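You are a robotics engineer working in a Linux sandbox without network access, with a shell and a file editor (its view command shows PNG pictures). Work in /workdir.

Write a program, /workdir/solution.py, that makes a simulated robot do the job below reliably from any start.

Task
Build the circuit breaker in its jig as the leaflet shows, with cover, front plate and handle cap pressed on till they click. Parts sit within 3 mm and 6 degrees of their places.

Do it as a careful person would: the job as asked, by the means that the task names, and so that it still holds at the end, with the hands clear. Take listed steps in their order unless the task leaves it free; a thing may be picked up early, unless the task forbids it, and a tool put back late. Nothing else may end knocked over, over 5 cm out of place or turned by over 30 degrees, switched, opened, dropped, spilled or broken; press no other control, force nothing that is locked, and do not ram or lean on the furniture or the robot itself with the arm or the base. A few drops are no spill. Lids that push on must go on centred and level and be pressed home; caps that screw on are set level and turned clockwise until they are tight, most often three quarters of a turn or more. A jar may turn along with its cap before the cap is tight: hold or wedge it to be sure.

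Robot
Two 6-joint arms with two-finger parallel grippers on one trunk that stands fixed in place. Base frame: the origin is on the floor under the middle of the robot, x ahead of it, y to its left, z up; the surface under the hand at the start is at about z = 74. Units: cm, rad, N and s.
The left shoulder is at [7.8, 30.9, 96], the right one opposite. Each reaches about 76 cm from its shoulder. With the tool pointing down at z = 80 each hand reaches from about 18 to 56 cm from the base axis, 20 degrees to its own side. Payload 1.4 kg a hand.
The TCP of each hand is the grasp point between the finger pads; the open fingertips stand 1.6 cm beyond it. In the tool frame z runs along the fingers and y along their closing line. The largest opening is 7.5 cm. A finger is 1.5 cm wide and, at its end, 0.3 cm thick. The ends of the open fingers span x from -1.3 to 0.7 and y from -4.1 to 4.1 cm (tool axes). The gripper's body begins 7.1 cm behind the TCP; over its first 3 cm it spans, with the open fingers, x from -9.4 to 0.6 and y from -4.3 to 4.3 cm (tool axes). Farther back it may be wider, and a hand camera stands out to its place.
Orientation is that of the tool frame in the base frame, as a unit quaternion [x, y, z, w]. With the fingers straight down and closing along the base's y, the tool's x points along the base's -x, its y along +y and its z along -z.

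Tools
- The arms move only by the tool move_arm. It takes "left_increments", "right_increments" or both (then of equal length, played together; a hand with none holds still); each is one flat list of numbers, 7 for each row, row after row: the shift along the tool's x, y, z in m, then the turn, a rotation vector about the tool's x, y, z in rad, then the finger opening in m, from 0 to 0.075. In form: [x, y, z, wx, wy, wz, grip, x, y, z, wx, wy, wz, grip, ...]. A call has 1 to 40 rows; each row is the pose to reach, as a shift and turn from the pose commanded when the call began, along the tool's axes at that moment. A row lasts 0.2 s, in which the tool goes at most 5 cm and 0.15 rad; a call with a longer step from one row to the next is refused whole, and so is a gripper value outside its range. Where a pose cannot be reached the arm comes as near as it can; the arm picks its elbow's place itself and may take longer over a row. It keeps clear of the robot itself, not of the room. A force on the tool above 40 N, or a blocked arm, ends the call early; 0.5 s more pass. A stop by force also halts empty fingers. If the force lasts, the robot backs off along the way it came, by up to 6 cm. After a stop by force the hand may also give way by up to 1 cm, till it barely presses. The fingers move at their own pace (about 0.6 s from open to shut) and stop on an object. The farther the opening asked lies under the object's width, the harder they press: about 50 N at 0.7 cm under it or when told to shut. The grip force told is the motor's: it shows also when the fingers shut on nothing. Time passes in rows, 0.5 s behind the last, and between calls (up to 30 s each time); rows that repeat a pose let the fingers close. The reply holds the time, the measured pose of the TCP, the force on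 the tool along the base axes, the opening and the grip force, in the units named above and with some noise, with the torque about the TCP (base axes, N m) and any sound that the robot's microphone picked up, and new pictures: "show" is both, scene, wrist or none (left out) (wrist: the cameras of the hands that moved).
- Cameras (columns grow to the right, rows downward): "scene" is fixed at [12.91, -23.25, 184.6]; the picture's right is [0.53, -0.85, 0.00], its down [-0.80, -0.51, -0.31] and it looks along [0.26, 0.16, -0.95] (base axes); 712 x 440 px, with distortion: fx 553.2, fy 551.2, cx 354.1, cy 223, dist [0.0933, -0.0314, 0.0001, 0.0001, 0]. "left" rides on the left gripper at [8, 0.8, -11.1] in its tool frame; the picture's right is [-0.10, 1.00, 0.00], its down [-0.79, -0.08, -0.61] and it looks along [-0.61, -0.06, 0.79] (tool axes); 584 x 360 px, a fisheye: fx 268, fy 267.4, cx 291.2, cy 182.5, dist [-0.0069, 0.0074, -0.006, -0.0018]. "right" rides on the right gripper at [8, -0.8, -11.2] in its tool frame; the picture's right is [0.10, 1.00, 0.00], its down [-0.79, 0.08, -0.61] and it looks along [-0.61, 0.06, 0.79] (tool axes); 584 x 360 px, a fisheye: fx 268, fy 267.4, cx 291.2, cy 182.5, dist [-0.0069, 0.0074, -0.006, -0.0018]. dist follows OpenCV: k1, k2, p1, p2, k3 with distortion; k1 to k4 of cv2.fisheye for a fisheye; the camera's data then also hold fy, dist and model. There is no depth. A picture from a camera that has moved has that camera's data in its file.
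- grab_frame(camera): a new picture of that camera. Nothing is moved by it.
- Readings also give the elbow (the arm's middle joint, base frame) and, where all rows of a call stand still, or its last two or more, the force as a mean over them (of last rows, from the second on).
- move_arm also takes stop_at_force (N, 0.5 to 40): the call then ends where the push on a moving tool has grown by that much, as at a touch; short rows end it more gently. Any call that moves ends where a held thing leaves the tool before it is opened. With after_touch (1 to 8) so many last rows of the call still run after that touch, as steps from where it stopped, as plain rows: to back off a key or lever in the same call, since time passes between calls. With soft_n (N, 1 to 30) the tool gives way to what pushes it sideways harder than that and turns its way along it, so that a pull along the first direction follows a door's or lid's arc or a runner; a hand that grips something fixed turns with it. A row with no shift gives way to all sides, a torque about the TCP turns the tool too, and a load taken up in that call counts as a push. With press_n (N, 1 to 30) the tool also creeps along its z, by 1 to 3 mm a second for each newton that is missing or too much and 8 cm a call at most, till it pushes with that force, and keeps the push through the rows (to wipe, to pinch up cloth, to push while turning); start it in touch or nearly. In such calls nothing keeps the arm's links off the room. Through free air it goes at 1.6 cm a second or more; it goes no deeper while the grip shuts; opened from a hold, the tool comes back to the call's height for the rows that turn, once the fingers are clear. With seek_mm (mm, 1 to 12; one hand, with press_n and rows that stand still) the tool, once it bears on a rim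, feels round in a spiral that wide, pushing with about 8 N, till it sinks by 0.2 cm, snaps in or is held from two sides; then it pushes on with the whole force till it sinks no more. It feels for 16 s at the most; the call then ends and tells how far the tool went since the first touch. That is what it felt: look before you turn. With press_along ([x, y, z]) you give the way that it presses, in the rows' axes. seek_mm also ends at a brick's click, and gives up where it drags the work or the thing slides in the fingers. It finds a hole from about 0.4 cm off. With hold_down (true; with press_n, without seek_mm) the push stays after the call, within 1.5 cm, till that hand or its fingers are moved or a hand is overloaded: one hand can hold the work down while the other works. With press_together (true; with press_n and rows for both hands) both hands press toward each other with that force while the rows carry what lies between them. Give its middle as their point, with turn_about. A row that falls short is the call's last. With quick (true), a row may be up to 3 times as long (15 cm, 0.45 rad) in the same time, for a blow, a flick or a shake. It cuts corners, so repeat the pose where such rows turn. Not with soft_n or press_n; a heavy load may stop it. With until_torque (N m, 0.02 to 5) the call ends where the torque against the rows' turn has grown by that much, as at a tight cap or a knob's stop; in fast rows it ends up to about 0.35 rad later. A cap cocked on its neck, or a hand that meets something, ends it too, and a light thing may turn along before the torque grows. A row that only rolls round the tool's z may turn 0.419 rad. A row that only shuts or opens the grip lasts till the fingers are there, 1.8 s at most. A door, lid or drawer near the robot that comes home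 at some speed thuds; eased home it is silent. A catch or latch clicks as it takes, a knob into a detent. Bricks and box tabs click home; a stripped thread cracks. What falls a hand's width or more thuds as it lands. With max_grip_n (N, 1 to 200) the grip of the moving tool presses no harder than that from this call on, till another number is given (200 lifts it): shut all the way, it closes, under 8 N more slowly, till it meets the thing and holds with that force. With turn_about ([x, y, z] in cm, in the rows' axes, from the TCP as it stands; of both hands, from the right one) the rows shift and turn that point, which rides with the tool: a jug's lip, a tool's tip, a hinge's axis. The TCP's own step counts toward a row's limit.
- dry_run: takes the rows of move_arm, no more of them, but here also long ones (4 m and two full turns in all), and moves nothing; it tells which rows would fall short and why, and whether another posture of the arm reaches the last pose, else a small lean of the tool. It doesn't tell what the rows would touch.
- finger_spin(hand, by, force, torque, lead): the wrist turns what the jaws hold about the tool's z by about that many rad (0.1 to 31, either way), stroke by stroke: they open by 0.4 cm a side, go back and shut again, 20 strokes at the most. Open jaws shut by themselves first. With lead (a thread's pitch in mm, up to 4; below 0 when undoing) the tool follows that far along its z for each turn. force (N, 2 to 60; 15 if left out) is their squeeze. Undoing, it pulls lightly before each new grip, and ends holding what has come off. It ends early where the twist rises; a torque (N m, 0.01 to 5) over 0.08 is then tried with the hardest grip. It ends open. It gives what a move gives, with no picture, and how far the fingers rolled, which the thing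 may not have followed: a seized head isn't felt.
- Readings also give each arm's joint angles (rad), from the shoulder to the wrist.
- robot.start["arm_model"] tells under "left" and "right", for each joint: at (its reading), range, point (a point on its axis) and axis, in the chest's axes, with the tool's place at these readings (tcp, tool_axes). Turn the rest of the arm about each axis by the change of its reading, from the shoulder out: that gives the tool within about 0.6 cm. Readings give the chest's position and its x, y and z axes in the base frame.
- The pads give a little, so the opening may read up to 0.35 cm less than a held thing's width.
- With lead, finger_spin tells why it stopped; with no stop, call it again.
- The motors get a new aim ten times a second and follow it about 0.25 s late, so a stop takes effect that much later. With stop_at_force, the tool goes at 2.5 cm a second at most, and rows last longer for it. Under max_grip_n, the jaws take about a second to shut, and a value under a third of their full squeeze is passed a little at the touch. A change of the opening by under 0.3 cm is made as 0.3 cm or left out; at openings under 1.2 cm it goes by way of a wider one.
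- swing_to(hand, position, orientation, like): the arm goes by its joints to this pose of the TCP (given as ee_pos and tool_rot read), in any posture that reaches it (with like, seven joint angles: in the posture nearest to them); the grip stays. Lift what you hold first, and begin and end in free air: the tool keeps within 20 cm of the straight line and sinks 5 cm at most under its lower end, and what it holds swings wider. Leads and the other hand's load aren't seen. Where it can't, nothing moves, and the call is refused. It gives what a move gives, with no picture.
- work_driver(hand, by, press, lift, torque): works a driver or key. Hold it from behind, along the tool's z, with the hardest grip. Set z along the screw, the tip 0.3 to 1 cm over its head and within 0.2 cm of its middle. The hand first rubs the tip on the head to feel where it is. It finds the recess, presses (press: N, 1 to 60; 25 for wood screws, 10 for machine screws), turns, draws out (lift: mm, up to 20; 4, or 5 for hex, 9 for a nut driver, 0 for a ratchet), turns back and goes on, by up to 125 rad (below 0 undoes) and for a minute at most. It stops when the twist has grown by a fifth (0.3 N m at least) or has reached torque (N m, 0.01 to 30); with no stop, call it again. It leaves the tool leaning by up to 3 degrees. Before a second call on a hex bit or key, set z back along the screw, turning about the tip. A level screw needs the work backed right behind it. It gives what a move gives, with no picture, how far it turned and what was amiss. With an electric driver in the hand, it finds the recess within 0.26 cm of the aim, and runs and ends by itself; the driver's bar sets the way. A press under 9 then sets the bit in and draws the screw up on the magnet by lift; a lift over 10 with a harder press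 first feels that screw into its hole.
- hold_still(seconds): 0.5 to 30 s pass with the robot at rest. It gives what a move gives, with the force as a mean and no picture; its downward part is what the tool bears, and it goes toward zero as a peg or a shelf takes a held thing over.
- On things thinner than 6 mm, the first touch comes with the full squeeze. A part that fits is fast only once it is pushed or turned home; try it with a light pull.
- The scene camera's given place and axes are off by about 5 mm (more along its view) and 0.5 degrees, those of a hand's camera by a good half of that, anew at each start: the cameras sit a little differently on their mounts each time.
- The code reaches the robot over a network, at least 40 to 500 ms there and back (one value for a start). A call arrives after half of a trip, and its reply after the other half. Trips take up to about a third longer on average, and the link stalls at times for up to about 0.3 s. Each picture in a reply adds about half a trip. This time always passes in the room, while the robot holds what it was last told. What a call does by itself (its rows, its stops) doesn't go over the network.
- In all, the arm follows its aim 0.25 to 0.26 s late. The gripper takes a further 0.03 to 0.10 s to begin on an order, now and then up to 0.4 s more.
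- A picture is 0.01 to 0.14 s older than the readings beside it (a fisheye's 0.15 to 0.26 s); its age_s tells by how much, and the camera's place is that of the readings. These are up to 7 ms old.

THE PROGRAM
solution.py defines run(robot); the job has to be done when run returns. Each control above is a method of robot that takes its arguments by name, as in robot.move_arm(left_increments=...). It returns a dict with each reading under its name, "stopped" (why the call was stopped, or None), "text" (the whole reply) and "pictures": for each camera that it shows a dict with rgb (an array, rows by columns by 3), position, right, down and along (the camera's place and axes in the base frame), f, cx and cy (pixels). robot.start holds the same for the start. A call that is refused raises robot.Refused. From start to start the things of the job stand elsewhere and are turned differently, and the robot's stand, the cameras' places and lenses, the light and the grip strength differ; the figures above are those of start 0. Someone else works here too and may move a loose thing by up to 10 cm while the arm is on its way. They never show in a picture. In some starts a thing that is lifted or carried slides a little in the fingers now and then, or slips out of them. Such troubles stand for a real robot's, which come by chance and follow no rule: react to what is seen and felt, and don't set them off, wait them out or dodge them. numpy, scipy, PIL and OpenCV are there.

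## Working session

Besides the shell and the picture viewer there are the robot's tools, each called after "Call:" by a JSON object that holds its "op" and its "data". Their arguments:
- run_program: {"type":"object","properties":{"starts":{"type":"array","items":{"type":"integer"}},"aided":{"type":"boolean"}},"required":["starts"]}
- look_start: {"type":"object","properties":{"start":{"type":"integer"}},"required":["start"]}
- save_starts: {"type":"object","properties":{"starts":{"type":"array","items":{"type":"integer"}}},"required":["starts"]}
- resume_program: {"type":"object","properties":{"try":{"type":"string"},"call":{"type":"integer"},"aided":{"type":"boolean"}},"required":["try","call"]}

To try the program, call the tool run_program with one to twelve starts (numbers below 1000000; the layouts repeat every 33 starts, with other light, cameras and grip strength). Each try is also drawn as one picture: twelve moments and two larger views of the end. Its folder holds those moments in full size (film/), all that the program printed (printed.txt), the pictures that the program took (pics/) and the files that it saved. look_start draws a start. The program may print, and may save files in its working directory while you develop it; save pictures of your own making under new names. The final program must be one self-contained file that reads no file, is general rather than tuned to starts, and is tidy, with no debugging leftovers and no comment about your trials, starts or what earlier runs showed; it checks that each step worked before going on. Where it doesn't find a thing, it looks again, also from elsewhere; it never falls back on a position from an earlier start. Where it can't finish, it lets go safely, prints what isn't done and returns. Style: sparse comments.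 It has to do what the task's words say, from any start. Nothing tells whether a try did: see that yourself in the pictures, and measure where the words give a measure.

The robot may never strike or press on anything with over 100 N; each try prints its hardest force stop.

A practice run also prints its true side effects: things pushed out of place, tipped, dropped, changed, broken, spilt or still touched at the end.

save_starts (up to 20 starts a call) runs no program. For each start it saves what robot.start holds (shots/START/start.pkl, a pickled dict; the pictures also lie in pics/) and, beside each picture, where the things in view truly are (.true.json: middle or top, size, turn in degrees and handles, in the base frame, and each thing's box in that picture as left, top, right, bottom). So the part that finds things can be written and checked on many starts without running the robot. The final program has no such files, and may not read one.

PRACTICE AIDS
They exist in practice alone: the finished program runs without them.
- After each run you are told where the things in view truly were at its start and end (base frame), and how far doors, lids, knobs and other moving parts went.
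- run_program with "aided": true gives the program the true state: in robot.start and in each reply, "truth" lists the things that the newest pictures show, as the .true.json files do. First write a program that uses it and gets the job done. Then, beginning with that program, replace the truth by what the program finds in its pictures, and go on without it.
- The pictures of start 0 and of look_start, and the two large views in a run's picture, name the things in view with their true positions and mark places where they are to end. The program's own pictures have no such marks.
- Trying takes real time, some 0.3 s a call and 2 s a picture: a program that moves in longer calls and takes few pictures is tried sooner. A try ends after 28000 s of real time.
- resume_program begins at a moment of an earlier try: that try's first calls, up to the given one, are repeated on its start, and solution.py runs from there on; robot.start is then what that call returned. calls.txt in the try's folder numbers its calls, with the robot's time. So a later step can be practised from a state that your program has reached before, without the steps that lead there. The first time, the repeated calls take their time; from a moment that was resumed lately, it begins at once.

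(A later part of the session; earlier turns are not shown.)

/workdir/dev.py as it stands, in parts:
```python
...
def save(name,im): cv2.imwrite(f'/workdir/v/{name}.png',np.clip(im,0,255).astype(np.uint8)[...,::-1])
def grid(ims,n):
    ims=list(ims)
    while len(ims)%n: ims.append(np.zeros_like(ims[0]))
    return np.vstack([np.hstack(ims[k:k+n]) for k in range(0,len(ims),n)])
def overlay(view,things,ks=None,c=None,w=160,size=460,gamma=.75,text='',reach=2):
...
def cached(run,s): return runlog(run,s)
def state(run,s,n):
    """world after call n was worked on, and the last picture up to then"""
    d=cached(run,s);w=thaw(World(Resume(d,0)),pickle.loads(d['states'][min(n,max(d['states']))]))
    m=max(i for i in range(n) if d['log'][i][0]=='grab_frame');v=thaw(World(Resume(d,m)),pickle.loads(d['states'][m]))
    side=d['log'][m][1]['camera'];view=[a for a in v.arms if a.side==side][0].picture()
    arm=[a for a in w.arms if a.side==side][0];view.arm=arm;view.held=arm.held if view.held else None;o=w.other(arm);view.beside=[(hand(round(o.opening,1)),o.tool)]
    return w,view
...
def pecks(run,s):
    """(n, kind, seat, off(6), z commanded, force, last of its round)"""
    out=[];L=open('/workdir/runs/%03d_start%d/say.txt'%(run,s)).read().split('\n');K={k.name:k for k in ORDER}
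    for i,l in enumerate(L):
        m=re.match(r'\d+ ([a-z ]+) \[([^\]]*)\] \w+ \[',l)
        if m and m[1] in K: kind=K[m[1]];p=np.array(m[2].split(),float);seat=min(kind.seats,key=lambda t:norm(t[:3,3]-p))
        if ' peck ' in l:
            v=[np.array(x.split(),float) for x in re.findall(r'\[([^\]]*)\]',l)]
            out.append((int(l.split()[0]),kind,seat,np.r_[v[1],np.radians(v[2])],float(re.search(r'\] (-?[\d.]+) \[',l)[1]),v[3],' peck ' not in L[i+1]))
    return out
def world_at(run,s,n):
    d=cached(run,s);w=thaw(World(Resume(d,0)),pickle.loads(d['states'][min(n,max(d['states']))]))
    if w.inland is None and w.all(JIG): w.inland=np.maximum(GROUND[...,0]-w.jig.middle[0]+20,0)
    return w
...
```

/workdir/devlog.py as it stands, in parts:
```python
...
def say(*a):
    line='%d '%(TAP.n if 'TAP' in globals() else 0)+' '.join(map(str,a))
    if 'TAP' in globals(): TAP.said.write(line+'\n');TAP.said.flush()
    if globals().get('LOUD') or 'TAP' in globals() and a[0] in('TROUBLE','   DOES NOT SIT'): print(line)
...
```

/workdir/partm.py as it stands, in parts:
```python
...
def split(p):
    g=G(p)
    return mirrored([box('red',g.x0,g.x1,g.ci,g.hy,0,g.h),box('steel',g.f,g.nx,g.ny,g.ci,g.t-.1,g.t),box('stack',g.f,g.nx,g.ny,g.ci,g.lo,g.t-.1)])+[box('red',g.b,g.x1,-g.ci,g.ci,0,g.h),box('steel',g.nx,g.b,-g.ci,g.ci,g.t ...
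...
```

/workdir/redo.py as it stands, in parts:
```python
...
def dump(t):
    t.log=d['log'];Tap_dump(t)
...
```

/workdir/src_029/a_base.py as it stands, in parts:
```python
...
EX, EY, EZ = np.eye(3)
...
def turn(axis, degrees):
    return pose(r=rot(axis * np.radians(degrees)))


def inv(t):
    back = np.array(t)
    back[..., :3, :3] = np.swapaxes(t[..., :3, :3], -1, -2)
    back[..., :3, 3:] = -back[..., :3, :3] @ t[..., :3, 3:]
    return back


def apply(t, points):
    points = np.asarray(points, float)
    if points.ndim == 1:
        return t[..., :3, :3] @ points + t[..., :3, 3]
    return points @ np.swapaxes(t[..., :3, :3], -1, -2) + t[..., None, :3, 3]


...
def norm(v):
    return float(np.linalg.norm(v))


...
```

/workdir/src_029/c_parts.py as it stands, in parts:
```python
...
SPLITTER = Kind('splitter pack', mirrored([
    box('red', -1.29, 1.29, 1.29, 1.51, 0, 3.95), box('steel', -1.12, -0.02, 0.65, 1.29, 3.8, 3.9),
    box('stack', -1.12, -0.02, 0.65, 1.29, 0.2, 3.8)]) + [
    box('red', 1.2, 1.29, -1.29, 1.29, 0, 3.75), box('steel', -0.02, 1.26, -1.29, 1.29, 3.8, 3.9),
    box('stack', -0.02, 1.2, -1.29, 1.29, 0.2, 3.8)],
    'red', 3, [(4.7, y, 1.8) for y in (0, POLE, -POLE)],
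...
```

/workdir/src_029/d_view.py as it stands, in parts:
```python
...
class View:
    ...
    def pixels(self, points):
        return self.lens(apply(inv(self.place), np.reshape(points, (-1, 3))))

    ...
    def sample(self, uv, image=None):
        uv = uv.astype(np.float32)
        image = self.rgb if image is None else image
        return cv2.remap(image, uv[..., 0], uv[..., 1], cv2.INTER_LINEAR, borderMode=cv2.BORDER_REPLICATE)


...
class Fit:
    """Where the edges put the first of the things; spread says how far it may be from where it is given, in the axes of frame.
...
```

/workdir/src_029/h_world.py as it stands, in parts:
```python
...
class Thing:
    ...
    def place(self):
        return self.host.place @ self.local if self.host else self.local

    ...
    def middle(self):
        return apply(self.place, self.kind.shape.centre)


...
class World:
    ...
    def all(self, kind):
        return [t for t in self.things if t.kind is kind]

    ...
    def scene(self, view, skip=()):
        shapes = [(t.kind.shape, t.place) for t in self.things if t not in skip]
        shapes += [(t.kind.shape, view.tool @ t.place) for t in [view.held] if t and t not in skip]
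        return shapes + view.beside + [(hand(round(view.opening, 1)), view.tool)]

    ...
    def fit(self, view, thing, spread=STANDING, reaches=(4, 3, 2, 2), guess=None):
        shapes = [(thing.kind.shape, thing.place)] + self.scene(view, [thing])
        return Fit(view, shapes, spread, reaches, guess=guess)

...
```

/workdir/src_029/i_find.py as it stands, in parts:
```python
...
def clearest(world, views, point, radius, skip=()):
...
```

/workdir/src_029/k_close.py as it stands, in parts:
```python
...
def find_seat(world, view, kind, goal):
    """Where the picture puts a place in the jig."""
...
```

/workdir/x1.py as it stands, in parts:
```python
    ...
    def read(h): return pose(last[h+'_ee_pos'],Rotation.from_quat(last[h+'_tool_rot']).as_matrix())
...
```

```bash
cd /workdir && ./py <<'E'
import dev;dev.LOUD=False
d=cached(29,132)
G=[i+1 for i,l in enumerate(d['log']) if l[0]=='grab_frame']
for n in [g for g in G if 279<g<460]:
    w,v=state(29,132,n)
    out=[]
    for t in [t for t in w.things if t.kind is SPLITTER and t.host is w.jig]:
        if not clearest(w,[v],t.middle+EZ*2,1,[t]): continue
        seat=find_seat(w,v,SPLITTER,t.seat)
        f=[Fit(v,[(SPLITTER.shape,seat@turn(EZ,a))]+w.scene(v,[t]),(0.3,0.3,0.3,.05,.05,.05),(8,6,4,3,2,2)) for a in (0,180)]
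        out.append('%4.1f: %.2f/%.2f (%d)'%(t.seat[1,3],f[0].score,f[1].score,f[0].seen))
    if out: print(n,*out,sep=' | ')
E
```

```text
280 |  0.0: 0.86/0.60 (66) |  3.4: 0.44/0.57 (111)
283 |  0.0: 0.68/0.47 (55) |  3.4: 0.53/0.73 (65)
286 |  0.0: 0.58/0.72 (47) |  3.4: 0.59/0.65 (51)
290 |  3.4: 0.44/0.75 (121)
298 |  3.4: 0.45/0.73 (57)
306 |  0.0: 0.85/0.63 (56) |  3.4: 0.55/0.81 (94)
313 |  0.0: 0.89/0.59 (82) |  3.4: 0.52/0.76 (85) | -3.4: 0.66/0.50 (99)
316 |  0.0: 0.55/0.40 (29) |  3.4: 0.39/0.65 (33) | -3.4: 0.83/0.51 (58)
320 |  0.0: 0.48/0.51 (25) |  3.4: 0.11/0.58 (28) | -3.4: 0.64/0.58 (45)
326 |  0.0: 0.52/0.52 (41) |  3.4: 0.34/0.63 (32) | -3.4: 0.68/0.61 (66)
335 |  0.0: 0.45/0.42 (23) |  3.4: 0.18/0.54 (26) | -3.4: 0.76/0.62 (47)
338 |  0.0: 0.26/0.30 (15) |  3.4: 0.55/0.57 (20) | -3.4: 0.60/0.42 (41)
341 |  0.0: 0.85/0.74 (106)
348 |  0.0: 0.77/0.61 (136) |  3.4: 0.45/0.72 (64) | -3.4: 0.73/0.70 (73)
357 |  0.0: 0.81/0.64 (141) |  3.4: 0.52/0.83 (145) | -3.4: 0.79/0.64 (158)
365 |  0.0: 0.81/0.61 (143) |  3.4: 0.53/0.82 (148) | -3.4: 0.83/0.72 (169)
368 |  0.0: 0.67/0.44 (149) |  3.4: 0.40/0.73 (183) | -3.4: 0.72/0.59 (153)
371 |  0.0: 0.56/0.40 (159) |  3.4: 0.41/0.66 (172) | -3.4: 0.56/0.55 (144)
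375 |  3.4: 0.30/0.65 (78)
378 |  0.0: 0.74/0.64 (73) |  3.4: 0.39/0.76 (74) | -3.4: 0.75/0.68 (70)
385 | -3.4: 0.25/0.44 (60)
389 |  0.0: 0.71/0.57 (102) |  3.4: 0.39/0.76 (109)
391 |  0.0: 0.77/0.62 (139) |  3.4: 0.51/0.77 (130) | -3.4: 0.74/0.55 (150)
393 |  0.0: 0.58/0.58 (68) |  3.4: 0.35/0.71 (157) | -3.4: 0.76/0.55 (101)
402 |  3.4: 0.34/0.65 (60) | -3.4: 0.69/0.52 (78)
405 |  0.0: 0.75/0.59 (105) |  3.4: 0.40/0.75 (110)
407 |  0.0: 0.80/0.63 (141) |  3.4: 0.52/0.77 (131) | -3.4: 0.73/0.55 (150)
409 |  0.0: 0.57/0.59 (65) |  3.4: 0.40/0.73 (146) | -3.4: 0.76/0.50 (101)
411 |  0.0: 0.74/0.62 (105) |  3.4: 0.43/0.75 (109)
413 |  0.0: 0.78/0.64 (141) |  3.4: 0.50/0.74 (131) | -3.4: 0.75/0.55 (150)
415 |  0.0: 0.64/0.58 (65) |  3.4: 0.41/0.74 (146) | -3.4: 0.75/0.49 (101)
419 |  0.0: 0.77/0.61 (114) |  3.4: 0.42/0.75 (141) | -3.4: 0.76/0.44 (65)
421 |  0.0: 0.80/0.62 (88) |  3.4: 0.37/0.71 (98) | -3.4: 0.66/0.43 (95)
423 |  0.0: 0.77/0.47 (89) | -3.4: 0.85/0.62 (149)
426 |  0.0: 0.83/0.63 (89) |  3.4: 0.43/0.79 (93) | -3.4: 0.74/0.62 (87)
428 |  0.0: 0.75/0.65 (102) | -3.4: 0.74/0.61 (114)
430 |  0.0: 0.74/0.70 (113) |  3.4: 0.37/0.73 (89) | -3.4: 0.71/0.64 (117)
432 |  0.0: 0.83/0.73 (139) |  3.4: 0.54/0.78 (116) | -3.4: 0.77/0.57 (171)
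434 |  0.0: 0.76/0.63 (139) |  3.4: 0.39/0.83 (157) | -3.4: 0.74/0.64 (131)
437 |  0.0: 0.79/0.60 (108) |  3.4: 0.63/0.87 (33) | -3.4: 0.77/0.58 (139)
440 |  0.0: 0.79/0.63 (136) |  3.4: 0.46/0.84 (49) | -3.4: 0.71/0.58 (153)
```

```bash
cd /workdir && cat runs/02[589]_start*/say.txt | grep TROUBLE | sed 's/^[0-9]* //' | sort | uniq -c | sort -rn; ls -d runs/02[589]_start* | wc -l; grep -c "does not go in" runs/02[589]_start*/say.txt | grep -v ":0"; cat ed.py; sed -n 60,177p src/h_world.py
```

```text
     11 TROUBLE the fixed contact sits badly in the fingers
     11 TROUBLE the contact crossbar does not go in
      9 TROUBLE the splitter pack slipped out of the fingers
      8 TROUBLE the trip unit slipped out of the fingers
      8 TROUBLE the fixed contact slipped out of the fingers
      7 TROUBLE the phase barrier sits badly in the fingers
      7 TROUBLE no toggle mechanism is to be seen
      6 TROUBLE the spot for the toggle mechanism is not free
      6 TROUBLE the fingers missed the trip unit
      5 TROUBLE the phase barrier does not go in
      5 TROUBLE something stands next to the handle cap
      4 TROUBLE the spot for the fixed contact is not free
      4 TROUBLE the fixed contact is not where it was
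      3 TROUBLE the toggle mechanism slipped out of the fingers
      3 TROUBLE the fingers missed the fixed contact
      3 TROUBLE the fingers do not get down round the toggle mechanism
      3 TROUBLE the cover does not go in
      2 TROUBLE the trip unit is not where it was
      2 TROUBLE the splitter pack is not where it was
      2 TROUBLE the splitter pack is not in its place
      2 TROUBLE the right hand does not get where it should
      2 TROUBLE the phase barrier slipped out of the fingers
      2 TROUBLE the handle cap slipped out of the fingers
      2 TROUBLE the cover slipped out of the fingers
      2 TROUBLE the contact crossbar slipped out of the fingers
      2 TROUBLE something stands next to the fixed contact
      1 TROUBLE the trip unit is not in its place
      1 TROUBLE the spot for the shunt release is not free
      1 TROUBLE the spot for the phase barrier is not free
      1 TROUBLE the shunt release is not where it was
      1 TROUBLE the handle cap sits badly in the fingers
      1 TROUBLE the handle cap lies another way round
      1 TROUBLE the fixed contact is not in its place
      1 TROUBLE the fixed contact does not sit right
      1 TROUBLE the fingers do not get down round the trip unit
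      1 TROUBLE the fingers do not get down round the splitter pack
      1 TROUBLE the fingers do not get down round the handle cap
      1 TROUBLE the fingers do not get down round the contact crossbar
      1 TROUBLE the contact crossbar is not where it was
      1 TROUBLE the alarm switch is not where it was
      1 TROUBLE something stands next to the toggle mechanism
      1 TROUBLE something stands next to the phase barrier
      1 TROUBLE something stands next to the alarm switch
36
runs/025_start103/say.txt:1
runs/025_start108/say.txt:1
runs/028_start119/say.txt:1
runs/028_start120/say.txt:1
runs/028_start121/say.txt:1
runs/028_start131/say.txt:1
runs/029_start126/say.txt:1
runs/029_start132/say.txt:11
runs/029_start136/say.txt:1
def sub(f,a,b,n=1):
    f='/workdir/'+(f if '.' in f else __import__('glob').glob('/workdir/src/%s_*.py'%f)[0][9:])
    s=open(f).read();assert a in s,(f,a);open(f,'w').write(s.replace(a,b) if n==0 else s.replace(a,b,n))
def between(f,a,b,new):
    f='/workdir/'+(f if '.' in f else __import__('glob').glob('/workdir/src/%s_*.py'%f)[0][9:])
    s=open(f).read();i=s.index(a);j=s.index(b,i+1) if b else len(s);open(f,'w').write(s[:i]+new+s[j:])
        self.arms = [Arm(robot, 'left'), Arm(robot, 'right')]
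        self.things, self.sightings, self.doubts, self.inland = [], [], [], None

    def all(self, kind):
        return [t for t in self.things if t.kind is kind]

    @property
    def jig(self):
        return self.all(JIG)[0]

    def other(self, arm):
        return self.arms[arm is self.arms[0]]

    def nearest_arms(self, point):
        return sorted(self.arms, key=lambda arm: norm(point - arm.chain.base))

    def loose(self):
        return [t for t in self.things if t.kind in ORDER and not t.host]

    def occupant(self, kind, seat):
        middle = apply(self.jig.place @ seat, kind.shape.centre)
        return next((t for t in self.all(kind) if t.host is self.jig and t.home and norm(t.middle - middle) < 1), None)

    def scene(self, view, skip=()):
        shapes = [(t.kind.shape, t.place) for t in self.things if t not in skip]
        shapes += [(t.kind.shape, view.tool @ t.place) for t in [view.held] if t and t not in skip]
        return shapes + view.beside + [(hand(round(view.opening, 1)), view.tool)]

    def case(self, view):
        """The scene with the jig first, and the cover as a piece of it once that is on."""
        covers = [t for t in self.all(COVER) if t.host and t.home]
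        return [(CLOSED if covers else JIG.shape, self.jig.place)] + self.scene(view, [self.jig, *covers])

    def relief(self, skip=()):
        return Relief([(STAND if t.kind is LEAFLET else t.kind.shape, t.place, 0.1 if t.kind is JIG or t.host else 0.3)
                       for t in self.things if t not in skip])

    def fit(self, view, thing, spread=STANDING, reaches=(4, 3, 2, 2), guess=None):
        shapes = [(thing.kind.shape, thing.place)] + self.scene(view, [thing])
        return Fit(view, shapes, spread, reaches, guess=guess)

    def move(self, thing, place):
        """Gives a thing a new place; its sightings so far keep the old one."""
        old = Thing(thing.kind, thing.place)
        for sighting in self.sightings:
            if sighting.thing is thing:
                sighting.thing = old
        thing.local = inv(thing.host.place) @ place if thing.host else place

    def solve(self, rounds=2):
        things = list({id(s.thing): s.thing for s in self.sightings}.values())
        size = 44 + 3 * len(things)
        stiff = np.r_[1 / ERRORS ** 2, 1 / ERRORS ** 2, np.full(size - 44, 0.01)]
        for _ in range(rounds):
            a, b = np.diag(stiff), -stiff * np.r_[self.arms[0].errors, self.arms[1].errors, np.zeros(size - 44)]
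            for first, arm in zip((0, 22), self.arms):
                mine = [s for s in self.sightings if s.arm is arm]
                if not mine:
                    continue
                q, back, pull, white, places = map(np.array, zip(*[(s.q, s.back, s.pull, s.white, s.thing.place) for s in mine]))
                loads, columns = arm.chain.loads(q), 44 + 3 * np.array([things.index(s.thing) for s in mine])

                def misses(errors, at):
                    eyes = arm.true(q, errors, loads) @ twist(errors[16:]) @ arm.mount
                    return np.einsum('nij,nj->ni', white, untwist(back @ inv(eyes) @ at) - pull)

                miss, slope = misses(arm.errors, places), np.zeros((len(mine), 6, size))
                for i, step in enumerate(np.eye(22) * 1e-5):
                    slope[:, :, first + i] = (misses(arm.errors + step, places) - miss) * 1e5
                for i, step in enumerate(np.eye(3) * 1e-5):
                    slope[np.arange(len(mine)), :, columns + i] = (misses(arm.errors, nudged(places, step)) - miss) * 1e5
                weight = (1 + (miss ** 2).sum(1) / 12) ** -0.5
                slope, miss = (slope * weight[:, None, None]).reshape(-1, size), (miss * weight[:, None]).ravel()
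                a, b = a + slope.T @ slope, b - slope.T @ miss
            step = np.linalg.solve(a, b)
            for first, arm in zip((0, 22), self.arms):
                arm.errors = arm.errors + step[first:first + 22]
            for thing, move in zip(things, step[44:].reshape(-1, 3)):
                thing.local = nudged(thing.local, move)

    # ------------------------------------------------------------ moving about

    def travel(self, arm, goal, grip=None, speed=4.0):
        self.park(self.other(arm))
        self.drive(arm, goal, grip, speed)

    def drive(self, arm, goal, grip=None, speed=4.0):
        for _ in range(3):
            path = route(arm, goal, self.relief())
            arm.follow(path, speed, grip)
            if min(norm((arm.tool - t)[:3, 3]) for t in (goal, arm.true(path[-1]))) < 2.5:
                return
        raise OutOfReach('the %s hand does not get where it should' % arm.side, goal[:3, 3])

    def park(self, arm):
        outward = 60 * np.sign(arm.chain.base[1])
        if abs(np.degrees(arm.q[0]) - outward) > 10:
            self.drive(arm, shifted(turn(EZ, outward) @ shifted(DOWN, (30, 0, 0)), (*arm.chain.base[:2], 98)))

    def viewpoint(self, arm, target, far, roll=0, lean=0, bearing=0):
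        """A pose from which the hand's camera has a clear sight of the target."""
        relief, (x, y, _) = self.relief(), target - arm.chain.base
        for back, more in itertools.product((0, 5, 10), (0, 10, -10, 20, -20, 30, 40)):
            t = turn(EZ, np.degrees(np.arctan2(y, x)) + bearing) @ turn(EY, -lean - more) @ DOWN @ turn(EZ, roll)
            t = shifted(t, target - apply(t, arm.mount[:3, 3] + (far + back) * np.array([-0.31, 0, 0.95])))
            if arm.room(t) > 0.1 and relief.air(arm, t) > 2.5:
                return t

    def look(self, arm, target, far, roll=0, lean=0, bearing=0):
        goal = self.viewpoint(arm, np.array(target, float), far, roll, lean, bearing)
        if goal is None:
            return []
        self.park(self.other(arm))
        with contextlib.suppress(OutOfReach):
            self.drive(arm, goal)
        if not arm.held and arm.grip < 4 and self.relief().gap(arm.tool, OPEN) > 1:
            arm.set_grip(OPEN)
        return [arm.picture()]
```

```bash
cd /workdir && cat stat_end.py | head -30; ls runs/029_start132/film | head -30; ls runs/029_start132/pics | head -5
```

```text
import re,glob,sys,numpy as np,collections
np.set_printoptions(precision=2,suppress=True,linewidth=170)
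R=collections.defaultdict(list)
for f in sorted(sum([glob.glob('runs/%s_*/say.txt'%r) for r in sys.argv[1:]],[])):
    cur=None
    for l in open(f):
        m=re.match(r'\d+ ([a-z ]+) \[([^\]]*)\] \w+ \[.*([LR])([xyz])(\d+)/(\d+)(d[\d.]+)?=[\d.]+$',l.strip())
        if m: cur=dict(kind=m[1],ax=m[4],lean=int(m[6]),n=0,f=f[5:-8],arm=m[3]);continue
        if l[len(l.split()[0])+1]!=' ' and 'MARK' not in l and 'TROUBLE' not in l: cur=None
        if not cur: continue
        v=[np.array(x.split(),float) for x in re.findall(r'\[([^\]\']*)\]',l)];w=l.split()
        if w[1]=='peck': cur['p']=v[0]
        if w[1]=='aim': cur['n']+=1;cur['r']=cur['p']+np.r_[v[0],0]
        if w[1]=='end': R[cur['kind'],cur['ax'],min(cur['lean']//15*15,30) if cur['lean']<35 else 35].append((*cur['r'],cur['n']))
for k,v in sorted(R.items()):
    v=np.array(v);print(k,len(v),'mean',v[:,:3].mean(0),'sd',v[:,:3].std(0),'pecks %.1f max %d'%(v[:,3].mean(),v[:,3].max()))
00_0s.png
01_61s.png
02_167s.png
03_273s.png
04_440s.png
05_696s.png
06_957s.png
07_1262s.png
08_1555s.png
09_1918s.png
10_2360s.png
11_2845s.png
000_left.json
000_left.png
000_right.json
000_right.png
000_scene.json
```

```bash
cd /workdir && ./py <<'E'
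import dev;dev.LOUD=False
ims=[]
w0=world_at(29,132,247); t=[t for t in w0.things if t.kind is SPLITTER and not t.host and norm(t.middle[:2]-(26.7,34.5))<3][0]
for n in (227,229,231,233,235,238,249,251,253,255,257,261):
    w,v=state(29,132,n)
    ims.append(overlay(v,[],[],v.pixels(t.middle)[0],96,400,gamma=.7,text=n))
save('a',grid(ims,4))
E
```

```text
(no output)
```

View /workdir/v/a.png

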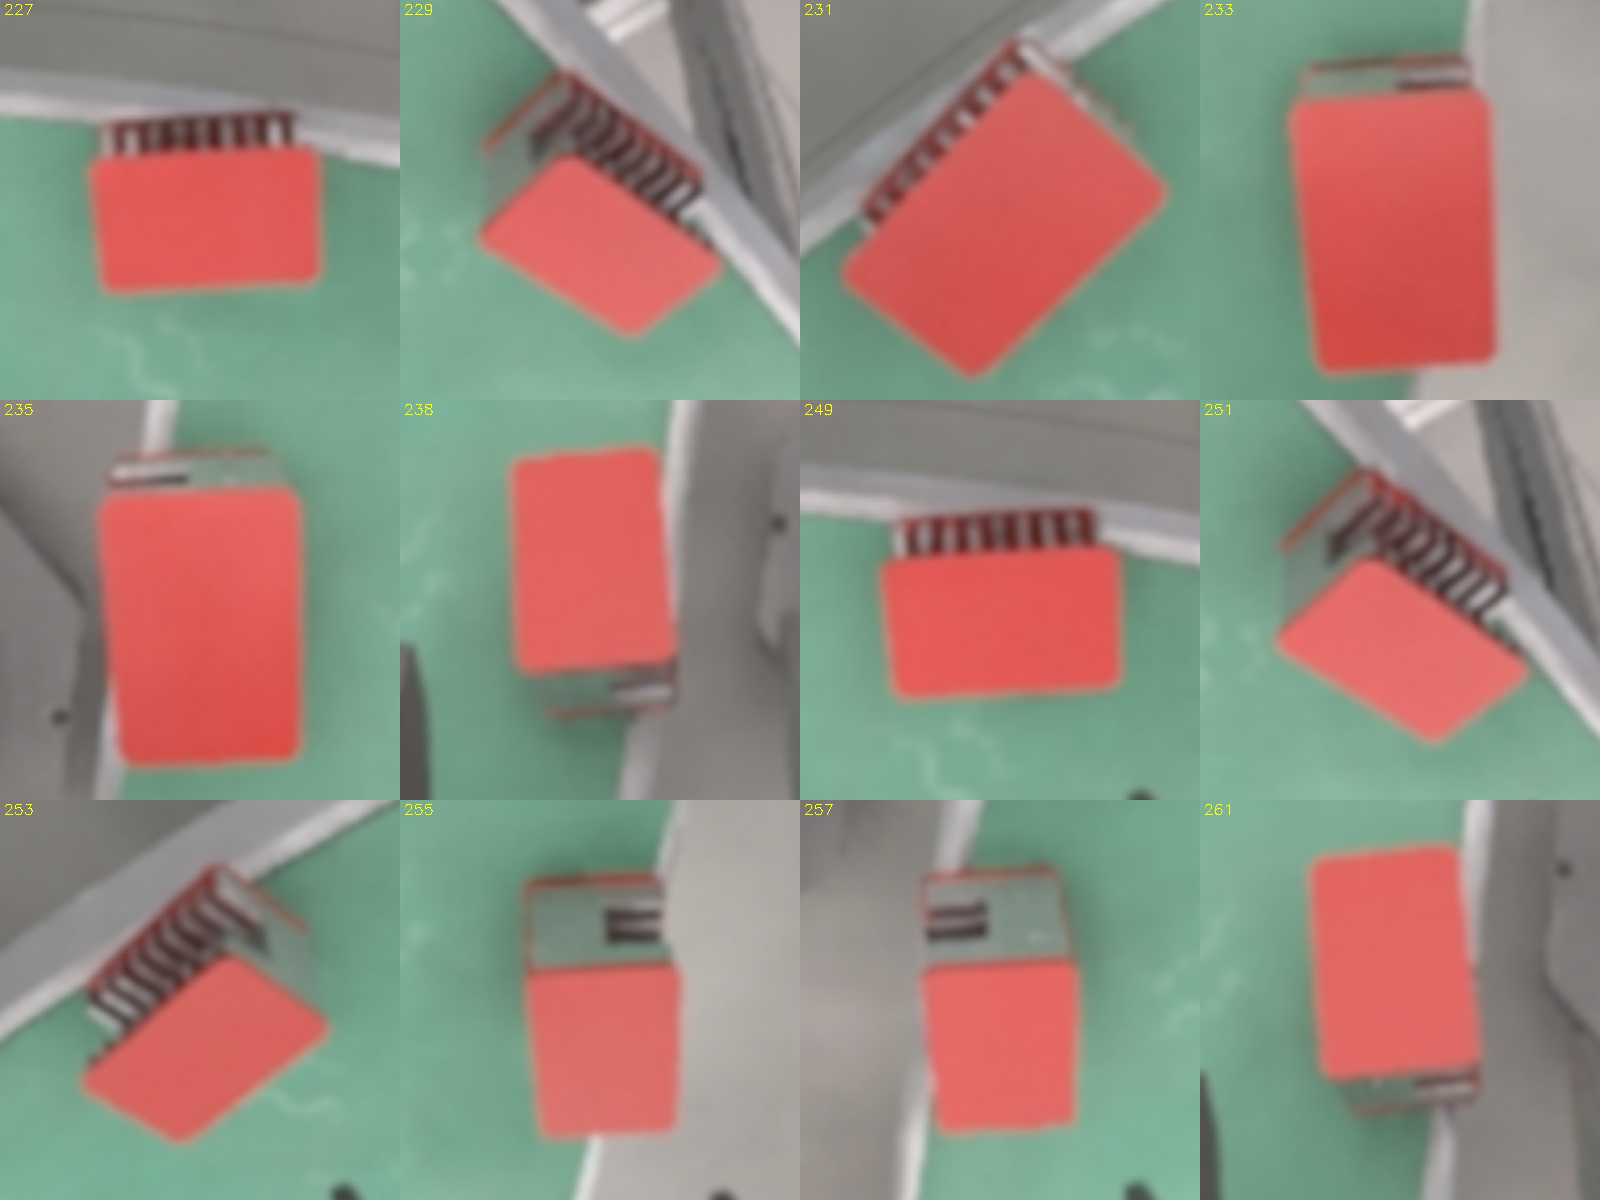

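```bash
cd /workdir && cat > t60.py <<'E'
from dev import *
import dev;dev.LOUD=False
out=[]
for run,s in [(29,k) for k in (124,125,126,127,128,129,130,133,134,135)]:
    d=cached(run,s)
    G=[i+1 for i,l in enumerate(d['log']) if l[0]=='grab_frame']
    L=open('runs/%03d_start%d/say.txt'%(run,s)).read().split('\n')
    last=max([int(l.split()[0]) for l in L if re.match(r'\d+ splitter pack',l)])
    first=min([int(l.split()[0]) for l in L if re.match(r'\d+ fixed contact',l)])
    for n in [g for g in G if first<g<last+40]:
        w,v=state(run,s,n)
        for t in w.all(SPLITTER):
            if t.host or t.place[2,2]<0.99: continue
            e=apply(inv(t.place),v.place[:3,3])-(-1.12,0,2)
            if norm(e)<22 and -e[0]/norm(e)>0.35 and abs(e[1])/norm(e)<0.5 and clearest(w,[v],t.middle,1.5,[t]):
                f=w.fit(v,t,(0.4,0.4,0.3,0.01,0.01,0.08))
                if f.score<0.7: continue
                y,z=np.meshgrid(np.linspace(-1.7,1.7,69),np.arange(4.5,-0.55,-0.025))
                p=apply(f.place,np.stack([0*y-1.12,y,z],-1).reshape(-1,3))
                out.append((s,n,e,v.sample(v.pixels(p).reshape(*y.shape,2))))
pickle.dump(out,open('t60.pkl','wb'))
print(len(out))
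ims=[]
for s,n,e,im in sorted(out,key=lambda o:o[2][0]/norm(o[2]))[:30]:
    im=np.ascontiguousarray(cv2.resize(np.clip(im,0,255).astype(np.uint8),(150,440)))
    cv2.putText(im,'%.0f %.2f'%(norm(e),-e[0]/norm(e)),(2,12),0,.45,(255,255,0),1);ims.append(im)
save('a',grid(ims,10))
E
python3 t60.py
```

```text
24
```

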